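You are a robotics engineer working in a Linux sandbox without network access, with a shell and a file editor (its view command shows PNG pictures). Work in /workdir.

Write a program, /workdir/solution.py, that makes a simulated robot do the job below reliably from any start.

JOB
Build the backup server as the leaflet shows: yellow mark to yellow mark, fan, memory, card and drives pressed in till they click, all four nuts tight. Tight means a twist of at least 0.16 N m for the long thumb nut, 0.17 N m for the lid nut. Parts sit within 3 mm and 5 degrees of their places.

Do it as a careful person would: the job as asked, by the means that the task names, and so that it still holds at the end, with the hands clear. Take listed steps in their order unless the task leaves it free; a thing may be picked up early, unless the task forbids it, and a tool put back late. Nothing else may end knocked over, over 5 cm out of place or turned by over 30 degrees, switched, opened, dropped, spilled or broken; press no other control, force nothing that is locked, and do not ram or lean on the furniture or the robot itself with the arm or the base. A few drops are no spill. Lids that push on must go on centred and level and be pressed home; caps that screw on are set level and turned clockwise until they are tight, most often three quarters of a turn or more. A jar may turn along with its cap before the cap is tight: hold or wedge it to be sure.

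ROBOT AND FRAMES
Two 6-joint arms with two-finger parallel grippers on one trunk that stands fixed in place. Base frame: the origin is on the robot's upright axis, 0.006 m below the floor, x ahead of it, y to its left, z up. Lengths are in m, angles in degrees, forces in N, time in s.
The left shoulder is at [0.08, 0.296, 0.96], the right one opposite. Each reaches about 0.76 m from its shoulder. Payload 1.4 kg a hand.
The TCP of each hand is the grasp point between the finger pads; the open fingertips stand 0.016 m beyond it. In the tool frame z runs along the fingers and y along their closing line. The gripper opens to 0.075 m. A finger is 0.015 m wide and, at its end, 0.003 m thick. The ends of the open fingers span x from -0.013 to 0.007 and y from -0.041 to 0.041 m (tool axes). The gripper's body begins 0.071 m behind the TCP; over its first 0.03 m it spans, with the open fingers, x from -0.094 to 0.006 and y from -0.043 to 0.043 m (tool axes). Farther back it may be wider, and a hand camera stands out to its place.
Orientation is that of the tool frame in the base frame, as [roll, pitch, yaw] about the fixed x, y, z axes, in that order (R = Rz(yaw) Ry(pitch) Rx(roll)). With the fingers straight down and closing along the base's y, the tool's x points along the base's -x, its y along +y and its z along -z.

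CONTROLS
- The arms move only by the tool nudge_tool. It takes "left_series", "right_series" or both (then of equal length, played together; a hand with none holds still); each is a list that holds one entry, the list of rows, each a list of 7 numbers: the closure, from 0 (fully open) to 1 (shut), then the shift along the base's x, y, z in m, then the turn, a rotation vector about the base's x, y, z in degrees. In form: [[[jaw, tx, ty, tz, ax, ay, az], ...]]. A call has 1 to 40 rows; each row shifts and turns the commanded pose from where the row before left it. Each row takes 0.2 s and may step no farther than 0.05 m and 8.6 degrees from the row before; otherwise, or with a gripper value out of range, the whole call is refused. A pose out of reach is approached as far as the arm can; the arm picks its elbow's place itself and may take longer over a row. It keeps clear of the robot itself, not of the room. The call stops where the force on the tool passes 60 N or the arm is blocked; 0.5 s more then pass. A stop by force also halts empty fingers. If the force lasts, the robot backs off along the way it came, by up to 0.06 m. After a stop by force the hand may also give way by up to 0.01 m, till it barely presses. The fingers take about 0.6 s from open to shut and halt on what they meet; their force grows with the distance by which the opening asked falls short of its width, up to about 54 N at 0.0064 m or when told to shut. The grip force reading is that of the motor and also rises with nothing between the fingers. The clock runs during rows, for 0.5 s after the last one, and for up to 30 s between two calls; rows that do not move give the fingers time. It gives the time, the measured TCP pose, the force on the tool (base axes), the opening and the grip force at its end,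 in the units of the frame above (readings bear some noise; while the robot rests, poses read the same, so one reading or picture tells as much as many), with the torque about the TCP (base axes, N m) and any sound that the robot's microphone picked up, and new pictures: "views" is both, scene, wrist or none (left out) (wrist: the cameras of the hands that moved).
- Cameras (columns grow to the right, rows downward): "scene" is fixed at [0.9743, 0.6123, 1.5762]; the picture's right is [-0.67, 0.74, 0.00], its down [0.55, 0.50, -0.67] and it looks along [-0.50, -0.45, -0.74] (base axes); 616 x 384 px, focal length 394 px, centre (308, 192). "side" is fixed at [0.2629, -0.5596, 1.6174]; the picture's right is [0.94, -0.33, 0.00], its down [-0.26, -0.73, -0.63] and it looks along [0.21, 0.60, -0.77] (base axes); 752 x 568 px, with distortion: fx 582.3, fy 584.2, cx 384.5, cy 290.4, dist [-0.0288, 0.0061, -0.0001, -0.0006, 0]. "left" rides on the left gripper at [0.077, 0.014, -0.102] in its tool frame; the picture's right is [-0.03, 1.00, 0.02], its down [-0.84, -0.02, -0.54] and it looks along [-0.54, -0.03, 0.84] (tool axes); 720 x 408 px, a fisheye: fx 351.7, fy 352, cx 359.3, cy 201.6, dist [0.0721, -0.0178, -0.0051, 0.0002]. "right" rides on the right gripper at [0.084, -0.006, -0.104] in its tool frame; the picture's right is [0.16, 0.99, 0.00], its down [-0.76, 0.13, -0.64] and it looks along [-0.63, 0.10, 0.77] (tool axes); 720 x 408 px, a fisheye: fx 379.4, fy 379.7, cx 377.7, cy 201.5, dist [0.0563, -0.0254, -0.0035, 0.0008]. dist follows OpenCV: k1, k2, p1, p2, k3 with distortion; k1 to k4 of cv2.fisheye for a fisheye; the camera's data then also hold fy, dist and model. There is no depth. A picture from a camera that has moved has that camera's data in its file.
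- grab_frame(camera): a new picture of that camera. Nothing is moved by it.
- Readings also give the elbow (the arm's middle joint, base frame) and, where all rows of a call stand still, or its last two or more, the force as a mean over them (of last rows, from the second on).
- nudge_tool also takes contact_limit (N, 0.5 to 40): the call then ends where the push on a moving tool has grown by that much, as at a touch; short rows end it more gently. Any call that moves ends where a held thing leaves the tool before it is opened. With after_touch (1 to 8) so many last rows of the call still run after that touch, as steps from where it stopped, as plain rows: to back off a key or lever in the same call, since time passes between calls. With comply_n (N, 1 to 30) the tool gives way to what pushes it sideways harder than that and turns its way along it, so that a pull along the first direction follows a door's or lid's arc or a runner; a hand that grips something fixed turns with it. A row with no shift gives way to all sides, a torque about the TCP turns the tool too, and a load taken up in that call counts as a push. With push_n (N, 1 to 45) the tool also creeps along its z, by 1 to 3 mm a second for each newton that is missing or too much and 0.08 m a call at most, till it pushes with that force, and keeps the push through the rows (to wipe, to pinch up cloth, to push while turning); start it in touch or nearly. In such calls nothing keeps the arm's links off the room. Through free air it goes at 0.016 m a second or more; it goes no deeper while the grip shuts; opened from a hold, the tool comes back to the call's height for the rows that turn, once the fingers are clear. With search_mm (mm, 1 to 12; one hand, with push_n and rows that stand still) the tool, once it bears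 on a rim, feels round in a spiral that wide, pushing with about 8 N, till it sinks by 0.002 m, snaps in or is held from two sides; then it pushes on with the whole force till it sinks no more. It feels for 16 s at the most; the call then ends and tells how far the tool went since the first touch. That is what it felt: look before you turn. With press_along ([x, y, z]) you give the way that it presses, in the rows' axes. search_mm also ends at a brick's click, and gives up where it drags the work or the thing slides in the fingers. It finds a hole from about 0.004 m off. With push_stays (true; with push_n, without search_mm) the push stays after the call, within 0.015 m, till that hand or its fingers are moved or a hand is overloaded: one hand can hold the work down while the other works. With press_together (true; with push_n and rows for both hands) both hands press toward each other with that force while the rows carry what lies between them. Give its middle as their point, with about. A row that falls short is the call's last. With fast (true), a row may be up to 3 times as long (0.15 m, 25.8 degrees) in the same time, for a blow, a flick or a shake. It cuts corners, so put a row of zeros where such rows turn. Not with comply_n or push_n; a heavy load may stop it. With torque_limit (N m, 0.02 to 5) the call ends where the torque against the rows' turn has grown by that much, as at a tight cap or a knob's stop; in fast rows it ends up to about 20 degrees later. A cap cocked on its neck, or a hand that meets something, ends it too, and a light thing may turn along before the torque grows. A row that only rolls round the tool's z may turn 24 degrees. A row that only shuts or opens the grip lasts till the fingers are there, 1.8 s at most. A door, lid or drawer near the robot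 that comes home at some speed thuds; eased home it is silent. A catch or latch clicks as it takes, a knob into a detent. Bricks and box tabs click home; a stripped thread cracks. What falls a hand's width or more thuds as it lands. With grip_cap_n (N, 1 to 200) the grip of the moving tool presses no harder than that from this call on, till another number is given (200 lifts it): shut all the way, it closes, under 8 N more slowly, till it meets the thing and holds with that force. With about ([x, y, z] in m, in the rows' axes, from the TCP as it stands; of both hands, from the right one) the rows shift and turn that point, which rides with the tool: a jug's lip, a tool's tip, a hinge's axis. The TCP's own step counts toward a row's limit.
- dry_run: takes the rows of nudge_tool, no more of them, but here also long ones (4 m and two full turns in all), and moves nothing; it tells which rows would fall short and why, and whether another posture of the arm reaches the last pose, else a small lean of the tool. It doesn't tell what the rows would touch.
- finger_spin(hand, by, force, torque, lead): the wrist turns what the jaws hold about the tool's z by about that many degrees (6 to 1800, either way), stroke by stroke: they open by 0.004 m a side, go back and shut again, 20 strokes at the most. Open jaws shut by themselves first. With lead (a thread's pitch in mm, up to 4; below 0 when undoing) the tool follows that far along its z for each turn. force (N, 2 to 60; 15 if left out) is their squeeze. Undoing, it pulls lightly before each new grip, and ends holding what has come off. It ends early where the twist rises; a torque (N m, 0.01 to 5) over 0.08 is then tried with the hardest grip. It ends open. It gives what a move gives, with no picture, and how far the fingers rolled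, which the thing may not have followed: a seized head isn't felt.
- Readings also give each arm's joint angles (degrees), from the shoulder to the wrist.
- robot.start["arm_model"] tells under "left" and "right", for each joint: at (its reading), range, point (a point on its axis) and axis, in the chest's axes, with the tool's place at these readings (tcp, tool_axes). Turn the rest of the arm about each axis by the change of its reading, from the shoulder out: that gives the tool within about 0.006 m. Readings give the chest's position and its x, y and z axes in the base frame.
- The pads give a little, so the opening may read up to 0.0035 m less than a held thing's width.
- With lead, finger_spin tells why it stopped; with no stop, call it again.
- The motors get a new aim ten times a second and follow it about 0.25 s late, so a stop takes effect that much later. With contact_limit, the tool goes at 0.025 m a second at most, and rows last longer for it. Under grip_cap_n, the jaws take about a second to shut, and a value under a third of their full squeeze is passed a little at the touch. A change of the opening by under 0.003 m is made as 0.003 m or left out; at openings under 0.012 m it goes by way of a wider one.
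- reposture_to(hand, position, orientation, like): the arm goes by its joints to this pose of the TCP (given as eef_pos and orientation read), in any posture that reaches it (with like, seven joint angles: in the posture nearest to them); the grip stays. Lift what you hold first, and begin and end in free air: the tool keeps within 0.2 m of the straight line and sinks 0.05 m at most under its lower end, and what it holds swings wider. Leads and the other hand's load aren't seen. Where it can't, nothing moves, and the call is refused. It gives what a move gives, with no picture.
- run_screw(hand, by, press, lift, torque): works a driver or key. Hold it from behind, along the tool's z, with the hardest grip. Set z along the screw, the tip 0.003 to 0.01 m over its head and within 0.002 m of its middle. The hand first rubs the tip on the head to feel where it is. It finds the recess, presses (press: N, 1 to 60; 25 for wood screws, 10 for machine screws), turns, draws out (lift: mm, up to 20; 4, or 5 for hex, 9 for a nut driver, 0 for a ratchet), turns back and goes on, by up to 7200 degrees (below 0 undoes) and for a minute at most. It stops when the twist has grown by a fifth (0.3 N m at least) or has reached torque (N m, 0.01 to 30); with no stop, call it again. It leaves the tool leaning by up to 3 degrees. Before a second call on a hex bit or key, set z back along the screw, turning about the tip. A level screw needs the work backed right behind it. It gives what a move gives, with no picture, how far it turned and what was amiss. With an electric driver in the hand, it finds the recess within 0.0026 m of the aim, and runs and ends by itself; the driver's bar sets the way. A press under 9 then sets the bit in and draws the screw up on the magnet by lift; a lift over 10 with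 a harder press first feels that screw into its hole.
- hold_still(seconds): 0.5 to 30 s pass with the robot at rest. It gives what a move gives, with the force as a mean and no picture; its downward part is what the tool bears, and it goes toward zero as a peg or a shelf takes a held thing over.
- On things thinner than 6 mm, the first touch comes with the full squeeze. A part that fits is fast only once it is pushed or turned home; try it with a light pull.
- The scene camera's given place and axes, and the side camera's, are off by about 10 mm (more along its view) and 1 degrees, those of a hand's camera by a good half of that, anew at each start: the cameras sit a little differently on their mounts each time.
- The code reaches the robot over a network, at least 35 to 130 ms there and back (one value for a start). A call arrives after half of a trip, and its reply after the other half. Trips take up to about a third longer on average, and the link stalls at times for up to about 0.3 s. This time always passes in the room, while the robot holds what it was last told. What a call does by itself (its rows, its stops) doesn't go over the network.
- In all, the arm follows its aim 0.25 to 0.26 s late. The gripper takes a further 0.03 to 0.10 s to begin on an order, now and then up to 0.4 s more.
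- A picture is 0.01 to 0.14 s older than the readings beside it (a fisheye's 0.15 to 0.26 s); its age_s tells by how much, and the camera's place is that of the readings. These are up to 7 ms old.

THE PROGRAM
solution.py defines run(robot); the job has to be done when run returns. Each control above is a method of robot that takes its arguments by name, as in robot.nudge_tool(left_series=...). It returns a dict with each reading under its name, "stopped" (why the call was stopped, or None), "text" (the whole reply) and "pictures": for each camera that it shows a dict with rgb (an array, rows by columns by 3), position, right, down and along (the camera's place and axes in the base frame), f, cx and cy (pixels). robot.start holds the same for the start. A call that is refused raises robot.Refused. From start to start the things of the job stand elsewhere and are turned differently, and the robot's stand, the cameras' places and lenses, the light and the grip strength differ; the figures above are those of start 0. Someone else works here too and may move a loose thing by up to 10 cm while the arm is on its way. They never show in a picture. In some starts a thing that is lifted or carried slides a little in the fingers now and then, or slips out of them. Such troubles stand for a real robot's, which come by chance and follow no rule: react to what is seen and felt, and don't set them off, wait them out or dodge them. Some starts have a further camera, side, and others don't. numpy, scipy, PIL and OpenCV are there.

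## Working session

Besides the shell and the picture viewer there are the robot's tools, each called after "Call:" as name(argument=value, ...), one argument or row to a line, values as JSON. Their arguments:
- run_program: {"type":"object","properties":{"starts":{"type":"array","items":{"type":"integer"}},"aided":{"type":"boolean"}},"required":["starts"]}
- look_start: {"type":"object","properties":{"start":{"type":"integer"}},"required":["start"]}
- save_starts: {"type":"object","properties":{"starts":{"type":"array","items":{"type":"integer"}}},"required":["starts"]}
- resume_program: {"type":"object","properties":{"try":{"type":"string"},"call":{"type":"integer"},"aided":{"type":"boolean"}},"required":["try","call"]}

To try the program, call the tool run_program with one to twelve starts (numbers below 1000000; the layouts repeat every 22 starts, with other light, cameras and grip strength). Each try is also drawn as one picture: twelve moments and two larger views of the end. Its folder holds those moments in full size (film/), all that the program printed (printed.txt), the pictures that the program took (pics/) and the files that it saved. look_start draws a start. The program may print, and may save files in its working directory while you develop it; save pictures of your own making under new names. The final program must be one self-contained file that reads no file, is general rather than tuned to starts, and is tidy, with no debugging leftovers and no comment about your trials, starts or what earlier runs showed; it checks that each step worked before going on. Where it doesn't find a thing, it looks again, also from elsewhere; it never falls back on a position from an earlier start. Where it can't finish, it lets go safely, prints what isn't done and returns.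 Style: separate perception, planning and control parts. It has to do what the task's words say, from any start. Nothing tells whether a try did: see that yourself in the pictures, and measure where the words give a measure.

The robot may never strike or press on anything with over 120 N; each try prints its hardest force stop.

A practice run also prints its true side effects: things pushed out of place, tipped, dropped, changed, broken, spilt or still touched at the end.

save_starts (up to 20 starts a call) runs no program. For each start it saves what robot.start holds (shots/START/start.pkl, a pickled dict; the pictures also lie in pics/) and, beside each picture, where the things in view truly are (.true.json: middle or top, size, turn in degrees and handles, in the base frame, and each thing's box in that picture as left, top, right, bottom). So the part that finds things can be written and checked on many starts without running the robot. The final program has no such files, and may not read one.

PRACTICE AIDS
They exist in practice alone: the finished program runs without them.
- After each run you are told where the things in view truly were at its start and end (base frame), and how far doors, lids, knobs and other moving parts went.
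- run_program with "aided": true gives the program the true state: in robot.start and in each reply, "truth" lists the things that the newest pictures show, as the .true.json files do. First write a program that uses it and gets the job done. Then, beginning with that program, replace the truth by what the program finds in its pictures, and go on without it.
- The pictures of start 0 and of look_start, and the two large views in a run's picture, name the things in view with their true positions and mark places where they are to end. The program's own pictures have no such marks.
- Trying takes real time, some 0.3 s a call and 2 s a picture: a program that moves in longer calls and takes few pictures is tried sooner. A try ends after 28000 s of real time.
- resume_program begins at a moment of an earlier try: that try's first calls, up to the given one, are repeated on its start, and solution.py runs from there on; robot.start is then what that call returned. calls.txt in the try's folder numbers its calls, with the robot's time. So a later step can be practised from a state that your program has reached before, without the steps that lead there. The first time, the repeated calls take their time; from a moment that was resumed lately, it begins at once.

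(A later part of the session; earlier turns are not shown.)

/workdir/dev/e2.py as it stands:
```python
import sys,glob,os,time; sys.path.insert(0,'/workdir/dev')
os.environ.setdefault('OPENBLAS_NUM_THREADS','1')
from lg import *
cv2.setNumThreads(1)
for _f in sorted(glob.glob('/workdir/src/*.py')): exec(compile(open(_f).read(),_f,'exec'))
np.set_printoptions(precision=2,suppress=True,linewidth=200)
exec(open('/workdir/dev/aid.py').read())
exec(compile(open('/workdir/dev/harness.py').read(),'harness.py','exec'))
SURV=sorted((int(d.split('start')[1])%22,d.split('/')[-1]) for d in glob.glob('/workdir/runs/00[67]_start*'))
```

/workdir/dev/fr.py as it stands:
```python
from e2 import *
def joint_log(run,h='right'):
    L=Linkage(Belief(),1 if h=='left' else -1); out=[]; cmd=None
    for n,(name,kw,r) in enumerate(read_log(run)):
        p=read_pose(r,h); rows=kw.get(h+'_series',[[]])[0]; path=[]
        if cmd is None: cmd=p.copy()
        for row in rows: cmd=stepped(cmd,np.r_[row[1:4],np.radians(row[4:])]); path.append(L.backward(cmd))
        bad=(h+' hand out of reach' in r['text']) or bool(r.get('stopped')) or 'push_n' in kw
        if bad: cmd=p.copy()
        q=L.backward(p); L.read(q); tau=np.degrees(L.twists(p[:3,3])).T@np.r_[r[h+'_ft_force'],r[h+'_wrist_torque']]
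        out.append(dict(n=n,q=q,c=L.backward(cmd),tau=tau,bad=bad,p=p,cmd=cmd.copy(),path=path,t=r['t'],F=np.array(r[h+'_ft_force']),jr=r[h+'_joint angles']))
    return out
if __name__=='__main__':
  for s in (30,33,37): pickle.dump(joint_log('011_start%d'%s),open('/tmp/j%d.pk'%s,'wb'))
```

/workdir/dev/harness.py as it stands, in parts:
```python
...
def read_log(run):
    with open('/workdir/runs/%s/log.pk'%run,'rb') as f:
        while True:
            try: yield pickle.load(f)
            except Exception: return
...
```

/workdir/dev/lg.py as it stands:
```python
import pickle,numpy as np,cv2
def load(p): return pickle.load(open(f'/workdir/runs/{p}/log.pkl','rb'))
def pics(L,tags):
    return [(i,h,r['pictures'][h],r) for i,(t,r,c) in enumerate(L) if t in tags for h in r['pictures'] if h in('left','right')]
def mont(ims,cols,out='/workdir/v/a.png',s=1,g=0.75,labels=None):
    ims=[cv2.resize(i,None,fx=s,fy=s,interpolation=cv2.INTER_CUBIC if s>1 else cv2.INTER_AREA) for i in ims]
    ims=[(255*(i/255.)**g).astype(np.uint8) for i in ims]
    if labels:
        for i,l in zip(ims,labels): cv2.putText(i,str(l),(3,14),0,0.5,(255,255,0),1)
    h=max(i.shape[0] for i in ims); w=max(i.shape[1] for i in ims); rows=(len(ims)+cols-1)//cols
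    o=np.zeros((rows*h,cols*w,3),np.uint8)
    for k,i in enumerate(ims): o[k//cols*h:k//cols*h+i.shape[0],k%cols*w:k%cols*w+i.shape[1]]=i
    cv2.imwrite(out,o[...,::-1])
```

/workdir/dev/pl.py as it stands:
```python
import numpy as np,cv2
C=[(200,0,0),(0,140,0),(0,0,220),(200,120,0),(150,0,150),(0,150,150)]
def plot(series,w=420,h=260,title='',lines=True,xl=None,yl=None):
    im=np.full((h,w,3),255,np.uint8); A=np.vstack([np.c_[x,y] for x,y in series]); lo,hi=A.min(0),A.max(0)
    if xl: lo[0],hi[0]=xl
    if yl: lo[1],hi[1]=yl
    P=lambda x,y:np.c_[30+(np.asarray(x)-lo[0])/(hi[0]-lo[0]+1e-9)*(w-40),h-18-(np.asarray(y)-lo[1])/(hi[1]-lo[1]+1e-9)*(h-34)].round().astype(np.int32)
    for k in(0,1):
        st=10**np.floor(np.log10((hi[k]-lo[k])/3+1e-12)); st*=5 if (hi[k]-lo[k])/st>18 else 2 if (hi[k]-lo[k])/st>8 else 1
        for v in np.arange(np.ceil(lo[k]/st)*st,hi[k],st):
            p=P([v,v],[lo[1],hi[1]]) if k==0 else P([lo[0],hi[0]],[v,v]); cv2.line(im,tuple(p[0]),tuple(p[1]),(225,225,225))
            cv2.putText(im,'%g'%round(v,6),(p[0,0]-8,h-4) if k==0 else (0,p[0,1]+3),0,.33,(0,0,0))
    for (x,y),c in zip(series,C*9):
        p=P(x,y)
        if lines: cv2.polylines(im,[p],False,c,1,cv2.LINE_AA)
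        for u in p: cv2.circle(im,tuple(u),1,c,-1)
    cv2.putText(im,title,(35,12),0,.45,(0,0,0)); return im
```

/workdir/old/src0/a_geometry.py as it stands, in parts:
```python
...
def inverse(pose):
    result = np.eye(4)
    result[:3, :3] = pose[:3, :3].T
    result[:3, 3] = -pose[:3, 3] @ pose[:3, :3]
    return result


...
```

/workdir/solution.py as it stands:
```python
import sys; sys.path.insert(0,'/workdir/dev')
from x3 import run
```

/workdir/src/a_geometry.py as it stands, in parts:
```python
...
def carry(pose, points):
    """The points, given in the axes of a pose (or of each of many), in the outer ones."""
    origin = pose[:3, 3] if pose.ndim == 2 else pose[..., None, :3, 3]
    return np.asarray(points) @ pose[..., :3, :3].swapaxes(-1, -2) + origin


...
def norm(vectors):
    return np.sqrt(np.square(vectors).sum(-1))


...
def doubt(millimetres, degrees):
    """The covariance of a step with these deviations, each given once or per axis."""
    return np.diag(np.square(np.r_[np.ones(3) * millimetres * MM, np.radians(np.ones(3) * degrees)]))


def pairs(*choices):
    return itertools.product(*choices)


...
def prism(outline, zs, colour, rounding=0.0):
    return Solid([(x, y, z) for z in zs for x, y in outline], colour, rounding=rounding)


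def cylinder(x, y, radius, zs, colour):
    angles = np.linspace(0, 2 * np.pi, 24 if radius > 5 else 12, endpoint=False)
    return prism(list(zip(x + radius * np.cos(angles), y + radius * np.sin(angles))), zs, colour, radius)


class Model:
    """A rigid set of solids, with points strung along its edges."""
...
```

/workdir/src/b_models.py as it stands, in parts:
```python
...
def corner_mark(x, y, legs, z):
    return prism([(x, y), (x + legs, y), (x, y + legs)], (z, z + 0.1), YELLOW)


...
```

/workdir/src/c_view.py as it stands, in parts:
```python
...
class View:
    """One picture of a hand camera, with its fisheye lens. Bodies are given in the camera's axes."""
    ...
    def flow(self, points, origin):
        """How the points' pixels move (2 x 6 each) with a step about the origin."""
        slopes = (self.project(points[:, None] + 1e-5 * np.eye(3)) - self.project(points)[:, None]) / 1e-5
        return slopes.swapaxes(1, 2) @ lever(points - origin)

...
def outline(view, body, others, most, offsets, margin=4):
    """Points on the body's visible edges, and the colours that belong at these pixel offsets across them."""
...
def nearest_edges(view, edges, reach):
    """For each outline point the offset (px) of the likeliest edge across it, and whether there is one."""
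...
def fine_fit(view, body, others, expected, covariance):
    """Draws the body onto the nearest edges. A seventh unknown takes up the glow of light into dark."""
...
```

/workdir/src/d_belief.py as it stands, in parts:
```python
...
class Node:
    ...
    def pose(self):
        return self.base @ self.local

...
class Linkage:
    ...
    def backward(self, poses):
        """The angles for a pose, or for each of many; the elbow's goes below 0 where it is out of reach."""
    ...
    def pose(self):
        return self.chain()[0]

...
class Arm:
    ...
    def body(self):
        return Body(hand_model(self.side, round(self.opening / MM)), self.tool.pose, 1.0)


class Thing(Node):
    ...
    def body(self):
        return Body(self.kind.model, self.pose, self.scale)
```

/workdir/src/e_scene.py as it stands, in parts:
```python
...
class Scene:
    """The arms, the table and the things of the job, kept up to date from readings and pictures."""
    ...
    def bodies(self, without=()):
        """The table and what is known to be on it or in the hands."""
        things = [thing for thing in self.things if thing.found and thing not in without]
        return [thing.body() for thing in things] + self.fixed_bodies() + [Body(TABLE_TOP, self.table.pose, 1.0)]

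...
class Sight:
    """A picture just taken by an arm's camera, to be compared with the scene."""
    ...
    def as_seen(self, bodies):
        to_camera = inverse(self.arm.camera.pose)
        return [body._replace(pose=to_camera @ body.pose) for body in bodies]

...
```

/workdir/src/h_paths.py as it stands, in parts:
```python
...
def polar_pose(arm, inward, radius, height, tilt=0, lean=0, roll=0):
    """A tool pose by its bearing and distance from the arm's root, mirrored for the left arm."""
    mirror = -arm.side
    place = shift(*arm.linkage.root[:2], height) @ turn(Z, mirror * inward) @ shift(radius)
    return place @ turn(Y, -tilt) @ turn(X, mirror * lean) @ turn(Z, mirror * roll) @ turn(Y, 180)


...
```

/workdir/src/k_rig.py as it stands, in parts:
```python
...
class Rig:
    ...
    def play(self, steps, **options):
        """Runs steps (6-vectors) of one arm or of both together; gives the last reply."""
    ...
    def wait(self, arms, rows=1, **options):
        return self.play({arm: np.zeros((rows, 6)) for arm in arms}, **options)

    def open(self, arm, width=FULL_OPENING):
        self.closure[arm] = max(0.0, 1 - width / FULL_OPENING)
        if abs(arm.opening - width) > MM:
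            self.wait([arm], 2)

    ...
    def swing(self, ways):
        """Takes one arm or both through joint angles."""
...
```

```bash
cd /workdir/dev; rm -f ../v/a.png; python - <<'E'
from pl import *; from lg import *
np.set_printoptions(precision=2,suppress=True,linewidth=200)
ims=[]
for s in (30,33,37):
    J=pickle.load(open('/tmp/j%d.pk'%s,'rb'))
    q=np.array([x['q'] for x in J]); c=np.array([x['c'] for x in J]); e=c-q; dq=np.diff(q,axis=0); dc=np.diff(c,axis=0); de=np.diff(e,axis=0); bad=np.array([x['bad'] for x in J])[1:]
    tau=np.array([x['tau'] for x in J]); dt=np.diff(tau,axis=0)
    small=(abs(dq).max(1)<6)&~bad
    for j in range(6):
        rev=np.flatnonzero((dq[:-1,j]*dq[1:,j]<0)&(abs(dq[:-1,j])>.25)&(abs(dq[1:,j])>.25)&small[1:])+1
        same=np.flatnonzero((dq[:-1,j]*dq[1:,j]>0)&(abs(dq[:-1,j])>.25)&(abs(dq[1:,j])>.25)&small[1:]&small[:-1])+1
        d=de[rev,j]*np.sign(dq[rev,j])/2
        print(s,'J%d'%(j+1),len(rev),'d',np.percentile(d,[10,25,50,75,90]) if len(rev) else '','tau',np.median(dt[rev,j]*np.sign(dq[rev,j])/2).round(2) if len(rev) else '','same',len(same),np.percentile(de[same,j]*np.sign(dq[same,j]),[16,50,84]) if len(same) else '')
        if j in(1,2): ims.append(plot([(rev,d)],700,230,'%d J%d'%(s,j+1),False,yl=(-.3,1.5)))
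    z=np.flatnonzero((abs(dc).max(1)<1e-9)[1:]&(abs(dq[:-1]).max(1)>.5)&small[:-1])+1
    print('creep',(dq[z]*np.sign(dq[z-1])).mean(0),dq[z].std(0)); P=np.array([x['p'][:3,3] for x in J]); print(np.median(abs(np.diff(P,axis=0)[z]),0)*1e3*1.48/2**.5)
mont(ims,2,g=1)
E
```

```text
30 J1 275 d [0.11 0.18 0.25 0.38 0.53] tau -0.3 same 12 [-0.16 -0.11  0.14]
30 J2 319 d [-0.11  0.17  0.33  0.51  0.69] tau 0.74 same 123 [-0.75 -0.21  0.24]
30 J3 462 d [-0.27  0.06  0.41  0.66  1.02] tau -1.43 same 223 [-0.77 -0.22  0.35]
30 J4 406 d [-0.6  -0.29 -0.06  0.12  0.25] tau 1.1 same 214 [-0.73 -0.24  0.17]
30 J5 88 d [-0.56 -0.4  -0.31 -0.16  0.03] tau 0.15 same 23 [-0.7  -0.18  0.04]
30 J6 273 d [0.15 0.21 0.33 0.49 0.82] tau -0.05 same 145 [-0.31 -0.08  0.32]
creep [-0.02 -0.   -0.02  0.01  0.02  0.01] [0.05 0.21 0.49 0.25 0.09 0.08]
[0.1  0.1  0.21]
33 J1 155 d [0.04 0.15 0.24 0.37 0.48] tau -0.33 same 17 [-0.21 -0.09  0.15]
33 J2 195 d [-0.78 -0.41  0.23  0.79  1.37] tau 1.0 same 65 [-0.83 -0.2   0.71]
33 J3 296 d [-0.39 -0.16  0.26  0.81  2.08] tau -1.5 same 145 [-0.66 -0.    1.08]
33 J4 259 d [-1.19 -0.59 -0.13  0.2   0.79] tau 1.18 same 147 [-0.82 -0.13  0.43]
33 J5 56 d [-0.43 -0.29 -0.2  -0.1  -0.01] tau 0.1 same 14 [-0.43 -0.24 -0.11]
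33 J6 159 d [0.11 0.19 0.31 0.45 0.69] tau -0.05 same 97 [-0.32 -0.05  0.24]
creep [-0.02  0.01 -0.03  0.01 -0.01 -0.03] [0.04 0.1  0.16 0.24 0.09 0.25]
[0.1  0.1  0.21]
37 J1 127 d [0.1  0.17 0.26 0.33 0.4 ] tau -0.34 same 10 [-0.23 -0.08  0.  ]
37 J2 171 d [-0.24  0.23  0.61  1.69  3.04] tau 0.82 same 74 [-0.33 -0.05  0.68]
37 J3 231 d [-0.03  0.2   0.57  3.46  5.99] tau -1.37 same 112 [-0.42 -0.06  1.86]
37 J4 229 d [-0.53 -0.16  0.12  0.94  2.39] tau 0.96 same 190 [-0.46  0.01  0.56]
37 J5 47 d [-0.37 -0.24 -0.16 -0.06 -0.  ] tau 0.11 same 17 [-0.36 -0.1  -0.03]
37 J6 140 d [0.2  0.25 0.38 0.51 0.61] tau -0.07 same 92 [-0.33 -0.06  0.21]
creep [-0.01 -0.01  0.04  0.01 -0.01 -0.02] [0.03 0.05 0.15 0.15 0.04 0.04]
[0.1 0.1 0.1]
```

View /workdir/v/a.png

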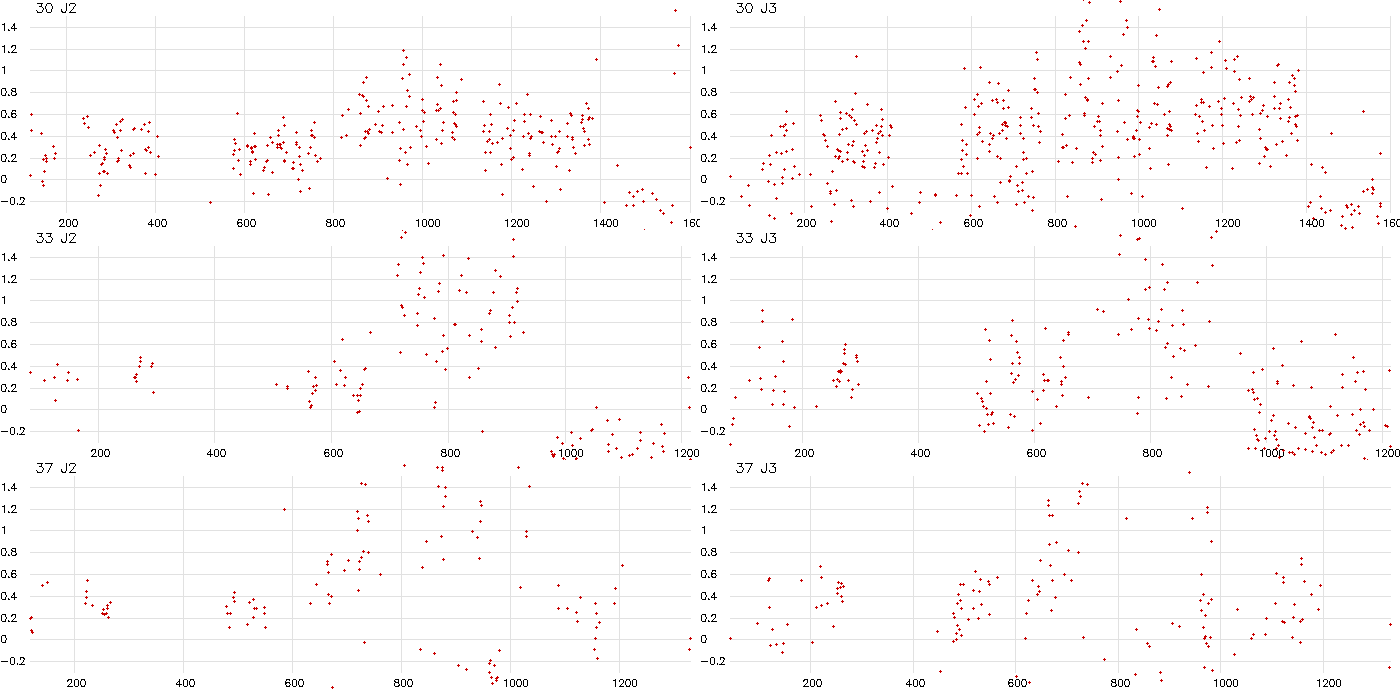

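```bash
cd /workdir
cat > dev/x4.py <<'E'
from x1 import *
@guarded
def run(robot):
    sc=Scene(robot.start); rig=Rig(robot,sc); A=sc.arms
    rig.swing({a:[a.linkage.angles,a.linkage.backward(polar_pose(a,0,.40,.90,0,0,60))] for a in A}); rig.wait(A,3)
    def go(rows): rig.play({a:np.pad(np.array(rows,float).reshape(-1,3)*MM,((0,0),(0,3))) for a in A})
    for ax,v in zip('zxy',(Z,X,Y)):
        say('A',ax,D.n)
        for amp in(16,8,4,2,1):
            for s in(1,-1,1,-1): go([s*amp*v])
            go([0*v])
        say('B',ax,D.n)
        for n in(4,16):
            for s in(1,-1,1,-1): go([s*16*v/n]*n)
        say('C',ax,D.n)
        for s in(1,-1):
            for k in range(10): go([s*1.5*v])
    say('D',D.n); R=np.random.default_rng(1); p=np.zeros(3)
    for k in range(16):
        t=np.r_[R.uniform(-1.5,1.5,2),0]; go([(0,0,8),t-p,(0,0,-4),(0,0,-4)]); p=t
    say('E',D.n)
    for k in range(16):
        t=np.r_[R.uniform(-1.5,1.5,2),0]; go([(0,5,10),t-p,(0,-5,-4),(0,0,-3),(0,0,-3)]); p=t
    say('F',D.n)
    for k in range(16):
        t=R.uniform(-1.5,1.5,3); w=np.array([0,.7,1]); go(np.diff([p]+[t+w*a for a in(3,-3,2.5,-2,1.5,-1,.5,0)],axis=0)); p=t
    say('G',D.n)
E
sed -i 's/from x3 import/from x4 import/' solution.py
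```

```text
(no output)
```

Call:
run_program(
  starts=[30],
  aided=true,
)

```text
start 30: the program ran to its end; ended at 269 s after 209 calls; force stops 0; side effects: none; picture: runs/012_start30/film.png
truly, at the start (base frame, m): server frame middle [0.573, 0.031, 0.788], turned 92.0 degrees; processor middle [0.413, -0.171, 0.75], turned -29.0 degrees; heat sink middle [0.36, -0.387, 0.749], turned -160.0 degrees; server lid middle [0.515, 0.296, 0.755], turned -178.0 degrees; long thumb nut middle [0.441, -0.352, 0.761], turned -92.0 degrees; long thumb nut middle [0.528, -0.323, 0.761], turned 12.0 degrees; processor fan middle [0.403, -0.258, 0.747], turned -73.0 degrees; memory module middle [0.475, -0.221, 0.756], turned -97.0 degrees; memory module middle [0.516, -0.226, 0.756], turned -97.0 degrees; network card middle [0.556, -0.23, 0.768], turned 173.0 degrees; backup drive middle [0.599, -0.237, 0.775], turned -7.0 degrees; backup drive middle [0.642, -0.242, 0.775], turned -7.0 degrees; lid nut middle [0.409, 0.101, 0.74], turned -36.0 degrees; lid nut middle [0.423, -0.062, 0.74], turned 116.0 degrees; lid board middle [0.498, 0.3, 0.735], turned -90.0 degrees; server parts board middle [0.51, -0.262, 0.745], turned -97.0 degrees
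truly, at the end (base frame, m): server frame middle [0.573, 0.031, 0.788], turned 92.0 degrees; processor middle [0.413, -0.171, 0.75], turned -29.0 degrees; heat sink middle [0.36, -0.387, 0.749], turned -160.0 degrees; server lid middle [0.515, 0.296, 0.755], turned -178.0 degrees; long thumb nut middle [0.441, -0.352, 0.761], turned -92.0 degrees; long thumb nut middle [0.528, -0.323, 0.761], turned 12.0 degrees; processor fan middle [0.403, -0.258, 0.747], turned -73.0 degrees; memory module middle [0.475, -0.221, 0.756], turned -97.0 degrees; memory module middle [0.516, -0.226, 0.756], turned -97.0 degrees; network card middle [0.556, -0.23, 0.768], turned 173.0 degrees; backup drive middle [0.599, -0.237, 0.775], turned -7.0 degrees; backup drive middle [0.642, -0.242, 0.775], turned -7.0 degrees; lid nut middle [0.409, 0.101, 0.74], turned -36.0 degrees; lid nut middle [0.423, -0.062, 0.74], turned 116.0 degrees; lid board middle [0.498, 0.3, 0.735], turned -90.0 degrees; server parts board middle [0.51, -0.262, 0.745], turned -97.0 degrees
```

```bash
cd /workdir/dev; cat ../runs/012_start30/say.txt | tr '\n' ';'; rm -f ../v/a.png; python - <<'E'
from fr import *; from pl import plot
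J=joint_log('012_start30')[2:]; pickle.dump(J,open('/tmp/j12.pk','wb'))
n=np.array([x['n'] for x in J]); P=np.array([x['p'][:3,3] for x in J])*1e3; C=np.array([x['cmd'][:3,3] for x in J])*1e3; o=C[0].copy()
ims=[plot([(n,C[:,k]-o[k]),(n,P[:,k]-o[k])],1600,270,'xyz'[k]+' red=cmd green=read',yl=(-8,20)) for k in range(3)]
mont(ims,1,g=1)
for a,b in((161,177),(177,193),(193,209)): print((P-C)[a-1:b-1].mean(0),(P-C)[a-1:b-1].std(0))
E
```

```text
A z 2;B z 27;C z 35;A x 55;B x 80;C x 88;A y 108;B y 133;C y 141;D 161;E 177;F 193;G 209;[0.13 0.6  0.81] [0.65 0.51 1.41]
[0.08 1.17 1.2 ] [0.73 0.72 1.06]
[-0.07  0.61 -0.36] [0.59 0.53 1.22]
```

View /workdir/v/a.png

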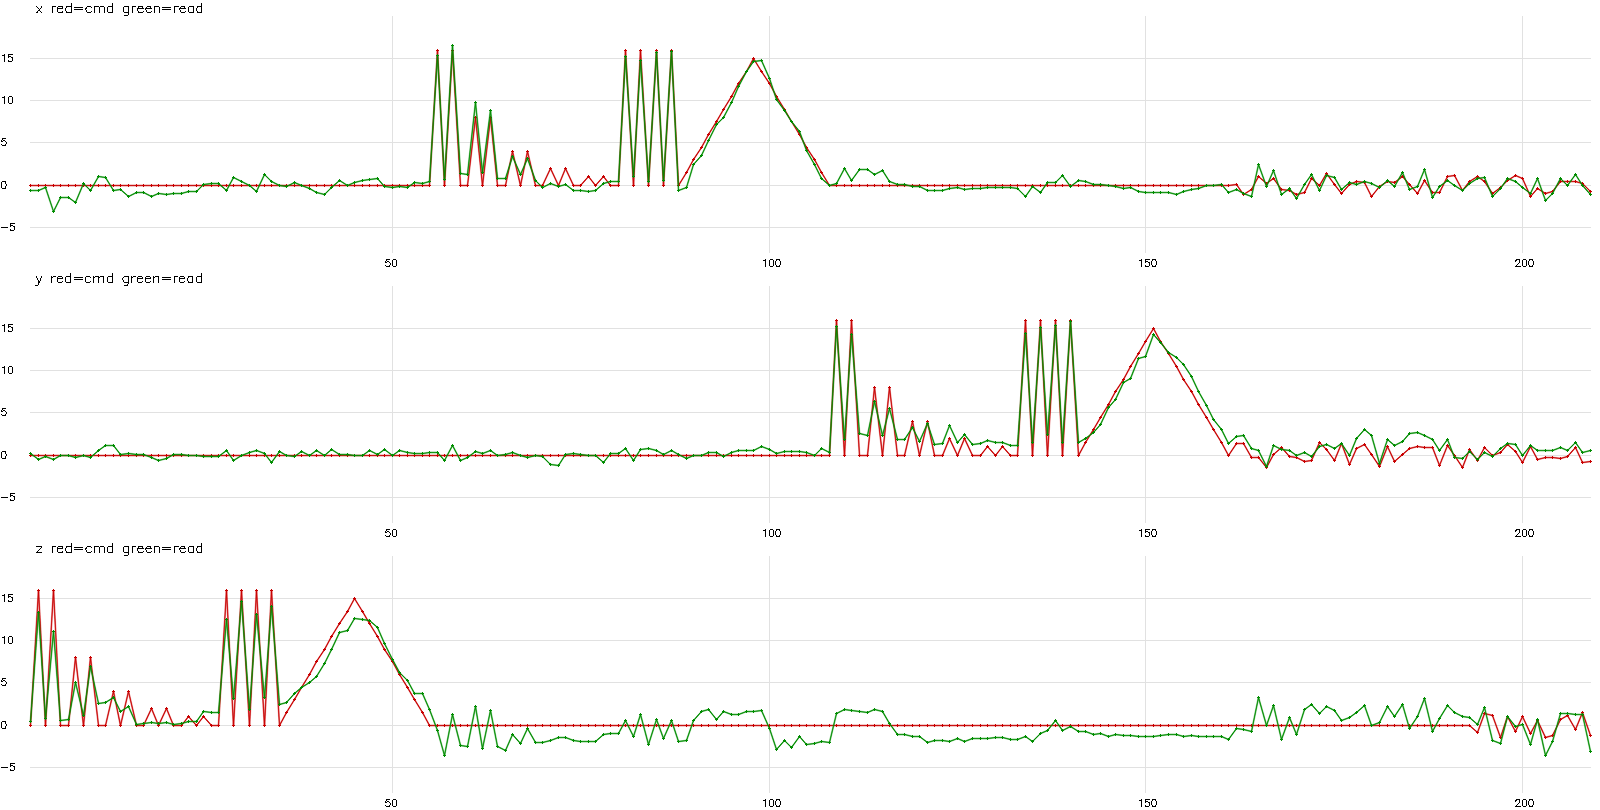

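```bash
cd /workdir/dev; rm -f ../v/a.png; python - <<'E'
from lg import *; from pl import plot
ims=[]
for s,a,b in((30,215,300),(33,690,780)):
    J=pickle.load(open('/tmp/j%d.pk'%s,'rb'))[a:b]
    n=np.array([x['n'] for x in J]); P=np.array([x['p'][:3,3] for x in J])*1e3; C=np.array([x['cmd'][:3,3] for x in J])*1e3; o=P[12].copy(); T=np.array([x['tau'] for x in J]); F=np.array([x['F'] for x in J])
    ims+=[plot([(n,C[:,k]-o[k]),(n,P[:,k]-o[k]),(n,F[:,k])],1600,200,'%d '%s+'xyz'[k]+' red=cmd green=read blue=F',yl=(-14,14)) for k in range(3)]
    print([x['n'] for x in J if x['bad']],J[20]['q'])
mont(ims,1,g=1)
E
```

```text
[] [ 53.76835323  56.85717668  43.41736417  79.49272414   0.77190008
 -77.03565802]
[] [ 46.83207093  58.10828398  44.66499149  74.04291943   0.67899074
 -35.44071009]
```

View /workdir/v/a.png

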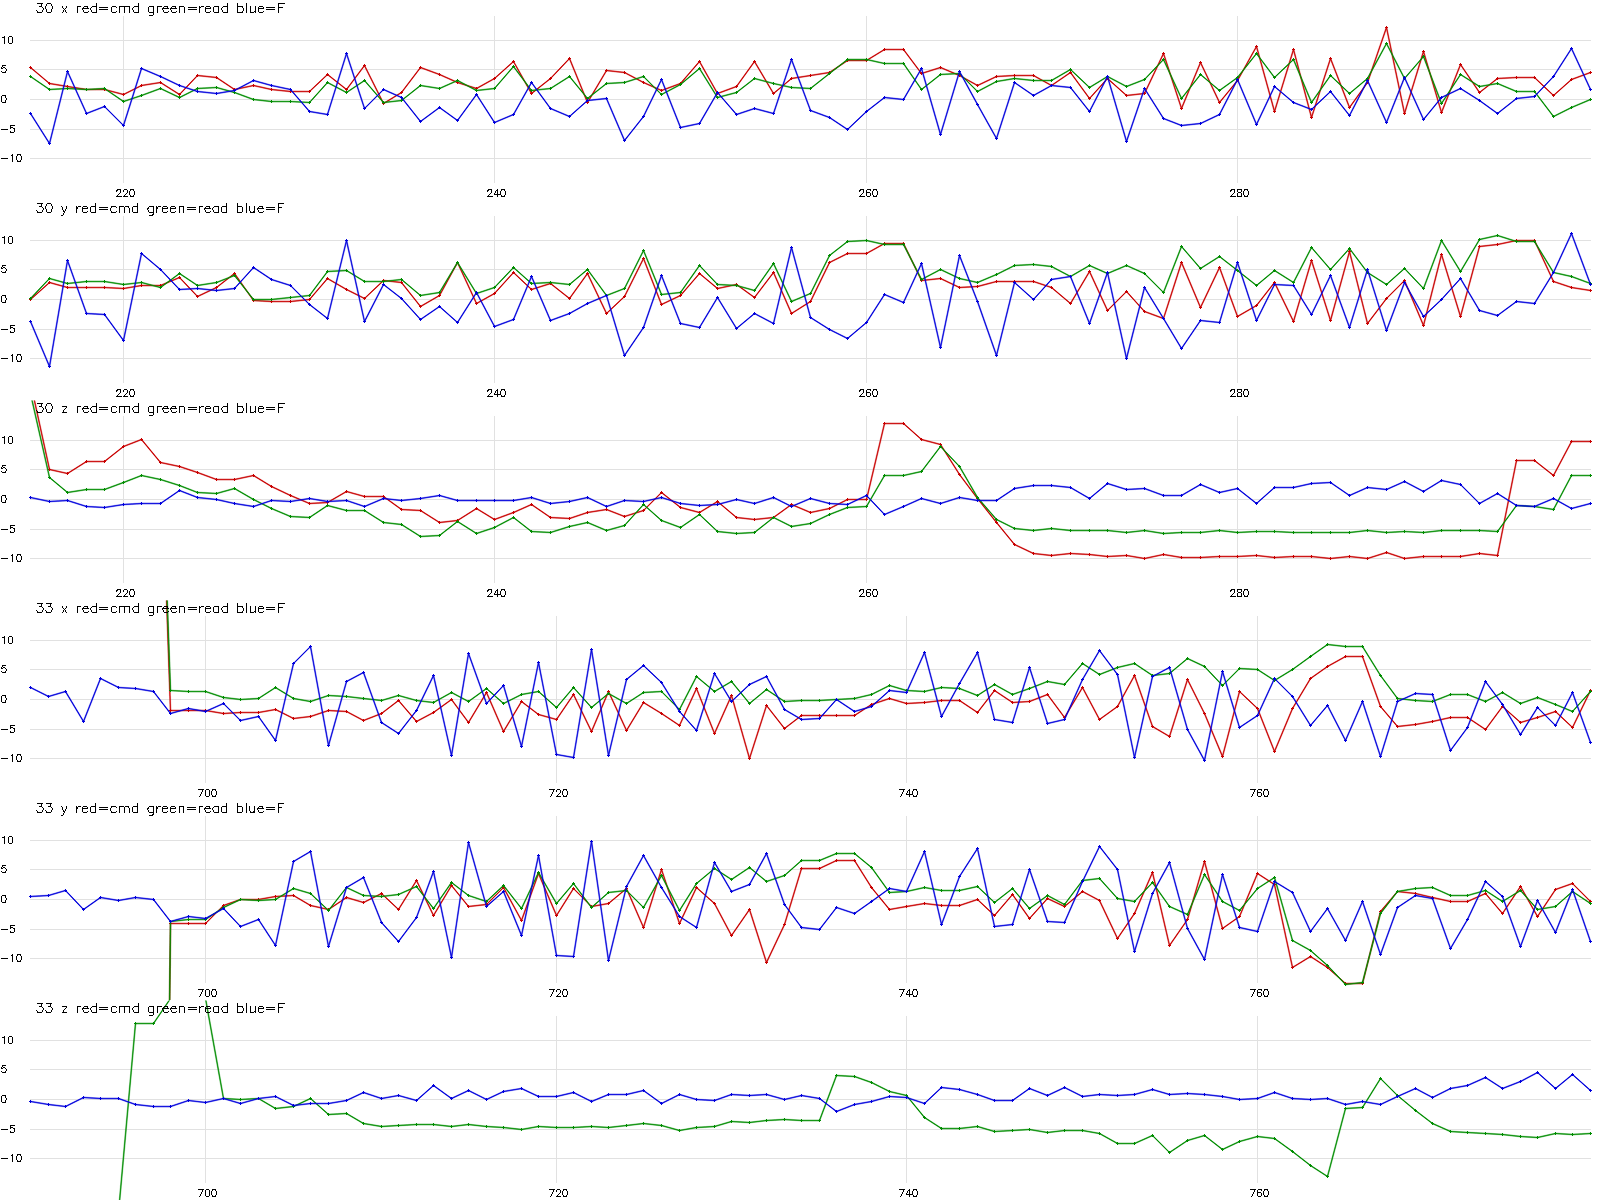

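```bash
cd /workdir/dev; grep -hE "#(703|966) look" ../runs/011_start33/say.txt | sed 's/  */ /g'; grep -hE "#(809|1124) look" ../runs/011_start30/say.txt | sed 's/  */ /g'; rm -f ../v/a.png; python -c "
from lg import *
ims=[cv2.imread('/workdir/runs/011_start%d/o_%s.jpg'%n)[:600,320:1120,::-1] for n in ((33,'703l'),(33,'966l'),(30,'809l'),(30,'1124l'))]
mont(ims,2,s=1,g=1)
"
```

```text
 #703 look l ready frame 0.62/0.3/178 [ 0.1 0.3 0.3 0. 0.1 -0. ] module 0.82/0.8/188 [-1.1 -0.9 1. -0.3 -0.2 -0.1]
 #703 look r ready frame 0.60/0.3/212 [ 1. -0. -0.9 -0.1 0.3 -0.2] module 0.56/0.6/114 [-0.3 0.1 0. 0.1 -0.2 0.3]
 #966 look l ready frame 0.56/0.2/147 [ 2.3 -0.1 1.8 -0.2 0.1 0.2] card 0.77/0.9/229 [0.3 0.9 0.8 0.1 0.1 0.2]
 #966 look r ready frame 0.72/0.3/130 [ 1.6 0.3 0.4 0.2 0.1 -0. ] card 0.88/0.9/179 [-0.1 0.3 0.3 0.3 -0.1 0.2]
 #809 look l ready frame 0.66/0.6/182 [-0.2 -0. 0.2 -0.1 0. -0. ] module 0.66/0.5/89 [-1.1 -0.8 0.3 0. -0.1 0.1]
 #809 look r ready frame 0.63/0.3/151 [ 0.2 1.1 -0.2 -0.1 0.1 0.1] module 0.77/0.7/116 [-0. -0.1 0.1 0.2 -0.2 -0.2]
 #1124 look l ready frame 0.55/0.4/222 [-0.1 0. -0.2 -0.1 0.1 -0. ] card 0.69/0.9/299 [-0.3 -0.2 1. -0.2 -0.1 0.2]
 #1124 look r ready frame 0.59/0.3/150 [-0.6 -0.1 -0.1 0.1 0. 0.2] card 0.83/0.8/131 [-0. 0. 0.1 0.3 0. -0. ]
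```

View /workdir/v/a.png

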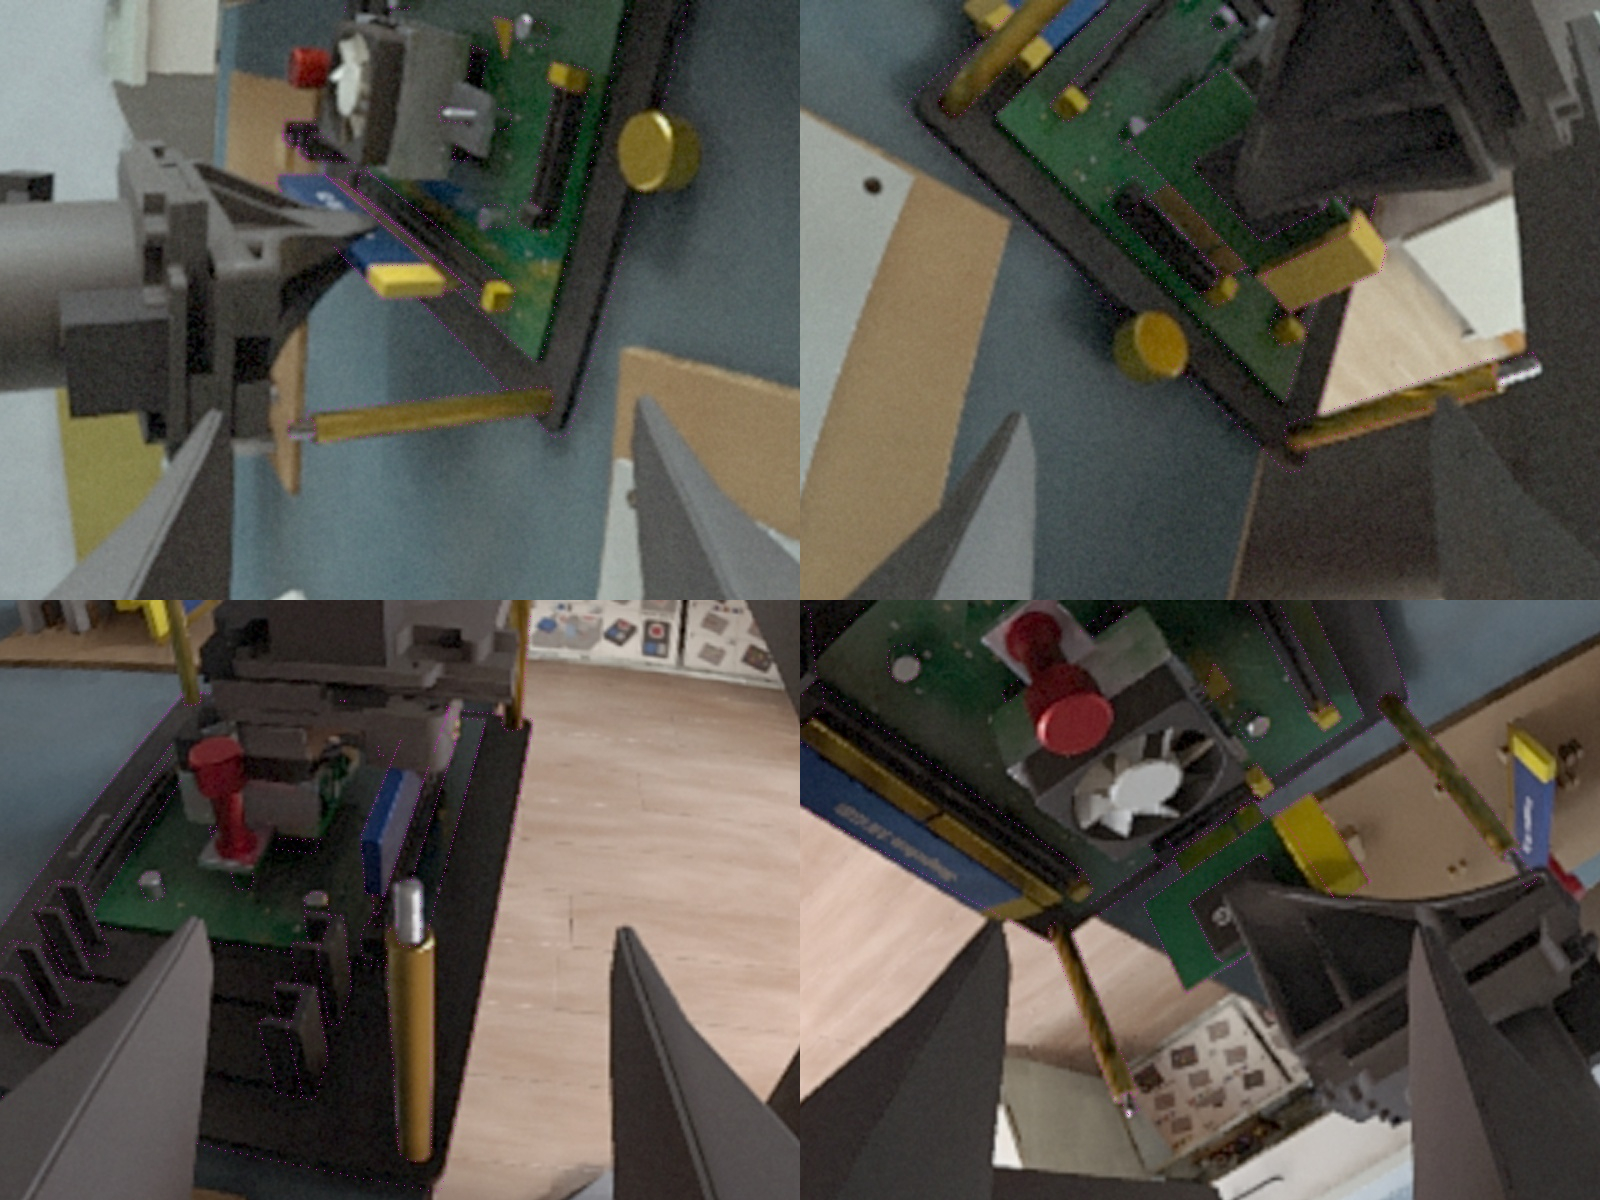

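```bash
cd /workdir/dev; cat > ba2.py <<'E'
from e2 import *
from scipy.spatial import cKDTree
def shots(run):
    for n,(name,kw,r) in enumerate(read_log(run)):
        f='/workdir/runs/%s/sc_%d.pkl'%(run,n)
        if r['pictures'] and os.path.exists(f):
            sc=pickle.load(open(f,'rb'))
            for a in sc.arms:
                if a.name in r['pictures']: yield n,sc,a,r['pictures'][a.name],r.get('truth')
def collect(runs,kind,every=1,maxd=.42,minscore=.5):
    out=[]
    for run in runs:
        k=0
        for n,sc,a,pic,tr in shots(run):
            k+=1
            if k%every: continue
            si=Sight(sc,a,pic)
            for th in sc.things:
                if th.kind is kind and th.found and norm(th.middle-a.camera.pose[:3,3])<maxd:
                    f=si.fit(th,doubt(1.5,.5 if kind is FRAME else 2))
                    if f.score>minscore and f.count>60:
                        oth=si.as_seen(sc.bodies(without=[th])+[x.body() for x in sc.arms])
                        out.append([pic,Body(None,f.pose,th.scale),oth,(run,n,a.name)])
    return out
def adjust(data,make,P,spacing,rounds=4,fixed=(),sig=1.0,stats=False):
    P0=dict(P); names=[k for k in P if k not in fixed]
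    for it in range(rounds):
        m=Model(make(**P),spacing); key=lambda m:np.c_[m.points,m.owners]; tree=cKDTree(key(m)[:,:3]); dP=[]
        for k in names:
            m2=Model(make(**{**P,k:P[k]+.001}),spacing); j=cKDTree(key(m2)).query(key(m))[1]; d=(m2.points[j]-m.points)/.001; d[norm(d)>4*MM]=0; dP.append(d)
        dP=np.stack(dP,-1); H=np.eye(len(names))/sig**2; g=H@np.array([P0[k]-P[k] for k in names]); S=[]; st=[]
        for e in data:
            v=View(e[0]); b=e[1]._replace(model=m); f=fine_fit(v,b,e[2],b.pose,doubt(2,1)); b=e[1]=b._replace(pose=f.pose); S.append(f.score)
            ed=outline(v,b,e[2],1500,(1.2,2.5)); cl=(ed.colours[0]==ed.colours[1]).all(0); ed=Outline(*(x[cl] for x in ed[:3]),ed.colours[:,:,cl],0)
            if len(ed.points)<20: continue
            off,found,li=nearest_edges(v,ed,3); idx=tree.query(ed.points/b.scale)[1]
            A=np.einsum('nk,nkj->nj',ed.across,v.flow(carry(b.pose,ed.points),b.pose[:3,3])); B=np.einsum('nk,nkj->nj',A[:,:3]@b.pose[:3,:3]*b.scale,dP[idx]); A=np.c_[A,li]
            w=found/(1+(off/1.)**2)**2*min(1,200/len(off)); AA=A.T@(A*w[:,None])+np.diag([1e4]*3+[300]*3+[4]); AB=A.T@(B*w[:,None]); K=np.linalg.solve(AA,AB)
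            H+=B.T@(B*w[:,None])-AB.T@K; g+=B.T@(w*off)-K.T@(A.T@(w*off))
            st.append(np.c_[m.owners[idx],ed.colours[0].min(0),ed.colours[0].max(0),found,found&(abs(off)<1.1),m.points[idx,2]*1e3,abs(m.tangents[idx,2])])
        d=np.linalg.solve(H,g)
        for k,x in zip(names,d): P[k]+=1.5*x
        print(it,len(data),'score %.3f'%np.mean(S),flush=True)
    sd=np.sqrt(np.diag(inverse(H))); print(' '.join('%s=%.2f(%+.2f~%.2f)'%(k,P[k],P[k]-P0[k],s) for k,s in zip(names,sd)))
    if stats:
        st=np.vstack(st); N='BLACK GREEN YELLOW GOLD BRASS STEEL WHITE RED BLUE PURPLE GREY FINGER WOOD TABLE ROOM'.split()
        for c in np.unique(st[:,1:3],axis=0):
            s=st[(st[:,1:3]==c).all(1)]
            if len(s)>.01*len(st): print('  ',N[int(c[0])],N[int(c[1])],'%.2f found %.2f in %.2f'%(len(s)/len(st),s[:,3].mean(),s[:,4].mean()))
    return P
RUNS=['011_start30','011_start33','011_start37']
E
cat > ba_frame.py <<'E'
from ba2 import *
P=dict(bx=130,by=98,b0=0,b1=7,gx0=-114,gx1=54,gy=75,g0=9,g1=12,tx=-56.2,ty=-36.2,tl=15,sx=-20,so=22.4,sf=18.1,sg=16.2,si=19.5,sr=19.7,cx=-103.8,cw=4.2,ci=20.3,co=27.3,ct=19.2,cew=4.4,ce=22.5,
 ux=44,ur=4,ut=22,vr=2.6,vt=38.5,mx=-20,my=60,mw=4,mt=19.2,mi=66.9,mo=73.8,mew=4.3,me=22.5,kx=56,ky=34,kr=4.2,kt=19.5,px=120,py=88,pr=5,pt=96,qr=2.5,ql=110,qs=103,d0=72.2,d1=102.1,dw=8.2,di=5.2,dy0=42,dy1=50.5,dy2=54,dt=42)
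def make(**p):
    globals().update(p)
    S=[box(bx,by,(b0,b1),BLACK),box((gx0,gx1),gy,(g0,g1),GREEN),corner_mark(tx,ty,tl,g1),box((sx-so,sx+so),so,(g1,sf),BLACK),box((sx-sg,sx+sg),sg,(sf,sf+.1),GOLD),box((cx-cw,cx+cw),ci,(g1,ct),BLACK)]
    for a in SIDES:
        S+=[box((sx-so,sx+so),(a*si,a*so),(sf,sr),BLACK),box((sx+a*si,sx+a*so),si,(sf,sr),BLACK),cylinder(sx+a*ux,0,ur,(g1,ut),STEEL),cylinder(sx+a*ux,0,vr,(ut,vt),STEEL),box((mx-mi,mx+mi),(a*my-mw,a*my+mw),(g1,mt),BLACK),box((cx-cew,cx+cew),(a*ci,a*co),(g1,ce),BLACK if a>0 else YELLOW)]
    for a,b in pairs(SIDES,SIDES):
        S+=[cylinder(sx+a*kx,b*ky,kr,(g1,kt),STEEL),box((mx+a*mi,mx+a*mo),(b*my-mew,b*my+mew),(g1,me),BLACK if a>0 else YELLOW),cylinder(a*px,b*py,4.999 if pr==5 else min(pr,4.9999),(b1,pt),BRASS) if 0 else prism([(a*px+pr*np.cos(t),b*py+pr*np.sin(t)) for t in np.arange(12)*np.pi/6],(b1,pt),BRASS),cylinder(a*px,b*py,qr,(pt,ql if a==b else qs),STEEL)]
    for x,a in pairs((d0,d1),SIDES):
        S.append(box((x-dw,x+dw),(a*dy1,a*dy2),(b1,dt),BLACK)); S+=[box((x+b*di,x+b*dw),(a*dy0,a*dy1),(b1,dt),BLACK) for b in SIDES]
    return S
data=collect(RUNS,FRAME,3,minscore=.48)
adjust(data,make,P,2.5,6,fixed=('px','sx','g1'),stats=True)
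E
time python ba_frame.py
```

```text
0 128 score 0.658
1 128 score 0.697
2 128 score 0.696
3 128 score 0.702
4 128 score 0.697
5 128 score 0.691
bx=129.90(-0.10~0.06) by=97.91(-0.09~0.05) b0=1.89(+1.89~0.11) b1=6.88(-0.12~0.06) gx0=-113.93(+0.07~0.05) gx1=53.92(-0.08~0.05) gy=74.96(-0.04~0.03) g0=11.83(+2.83~0.09) tx=-56.03(+0.17~0.07) ty=-36.17(+0.03~0.06) tl=14.32(-0.68~0.12) so=22.35(-0.05~0.05) sf=18.13(+0.03~0.22) sg=16.07(-0.13~0.11) si=18.59(-0.91~0.41) sr=19.38(-0.32~0.23) cx=-102.98(+0.82~0.05) cw=4.05(-0.15~0.05) ci=20.26(-0.04~0.09) co=27.25(-0.05~0.06) ct=19.09(-0.11~0.13) cew=3.95(-0.45~0.07) ce=22.16(-0.34~0.12) ux=44.00(+0.00~0.11) ur=3.98(-0.02~0.09) ut=21.64(-0.36~0.67) vr=2.50(-0.10~0.10) vt=36.86(-1.64~0.22) mx=-20.07(-0.07~0.16) my=60.09(+0.09~0.03) mw=4.13(+0.13~0.03) mt=19.10(-0.10~0.09) mi=66.77(-0.13~0.17) mo=73.66(-0.14~0.17) mew=3.94(-0.36~0.05) me=22.15(-0.35~0.12) kx=55.96(-0.04~0.05) ky=34.07(+0.07~0.04) kr=3.84(-0.36~0.03) kt=19.82(+0.32~0.10) py=88.05(+0.05~0.03) pr=4.88(-0.12~0.01) pt=96.12(+0.12~0.08) qr=2.40(-0.10~0.03) ql=109.40(-0.60~0.12) qs=102.97(-0.03~0.12) d0=71.99(-0.21~0.14) d1=101.93(-0.17~0.13) dw=7.81(-0.39~0.11) di=5.12(-0.08~0.27) dy0=42.25(+0.25~0.09) dy1=50.50(+0.00~0.36) dy2=53.92(-0.08~0.09) dt=41.89(-0.11~0.10)
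   BLACK GREEN 0.40 found 0.73 in 0.64
   BLACK YELLOW 0.02 found 0.96 in 0.74
   BLACK BRASS 0.05 found 0.68 in 0.54
   BLACK TABLE 0.26 found 0.81 in 0.73
   GREEN YELLOW 0.04 found 0.98 in 0.81
   GREEN STEEL 0.07 found 0.86 in 0.55
   BRASS STEEL 0.01 found 0.97 in 0.79
   BRASS WOOD 0.02 found 0.96 in 0.79
   BRASS TABLE 0.09 found 0.82 in 0.78
real	0m53.572s
user	0m52.758s
sys	0m0.631s
```

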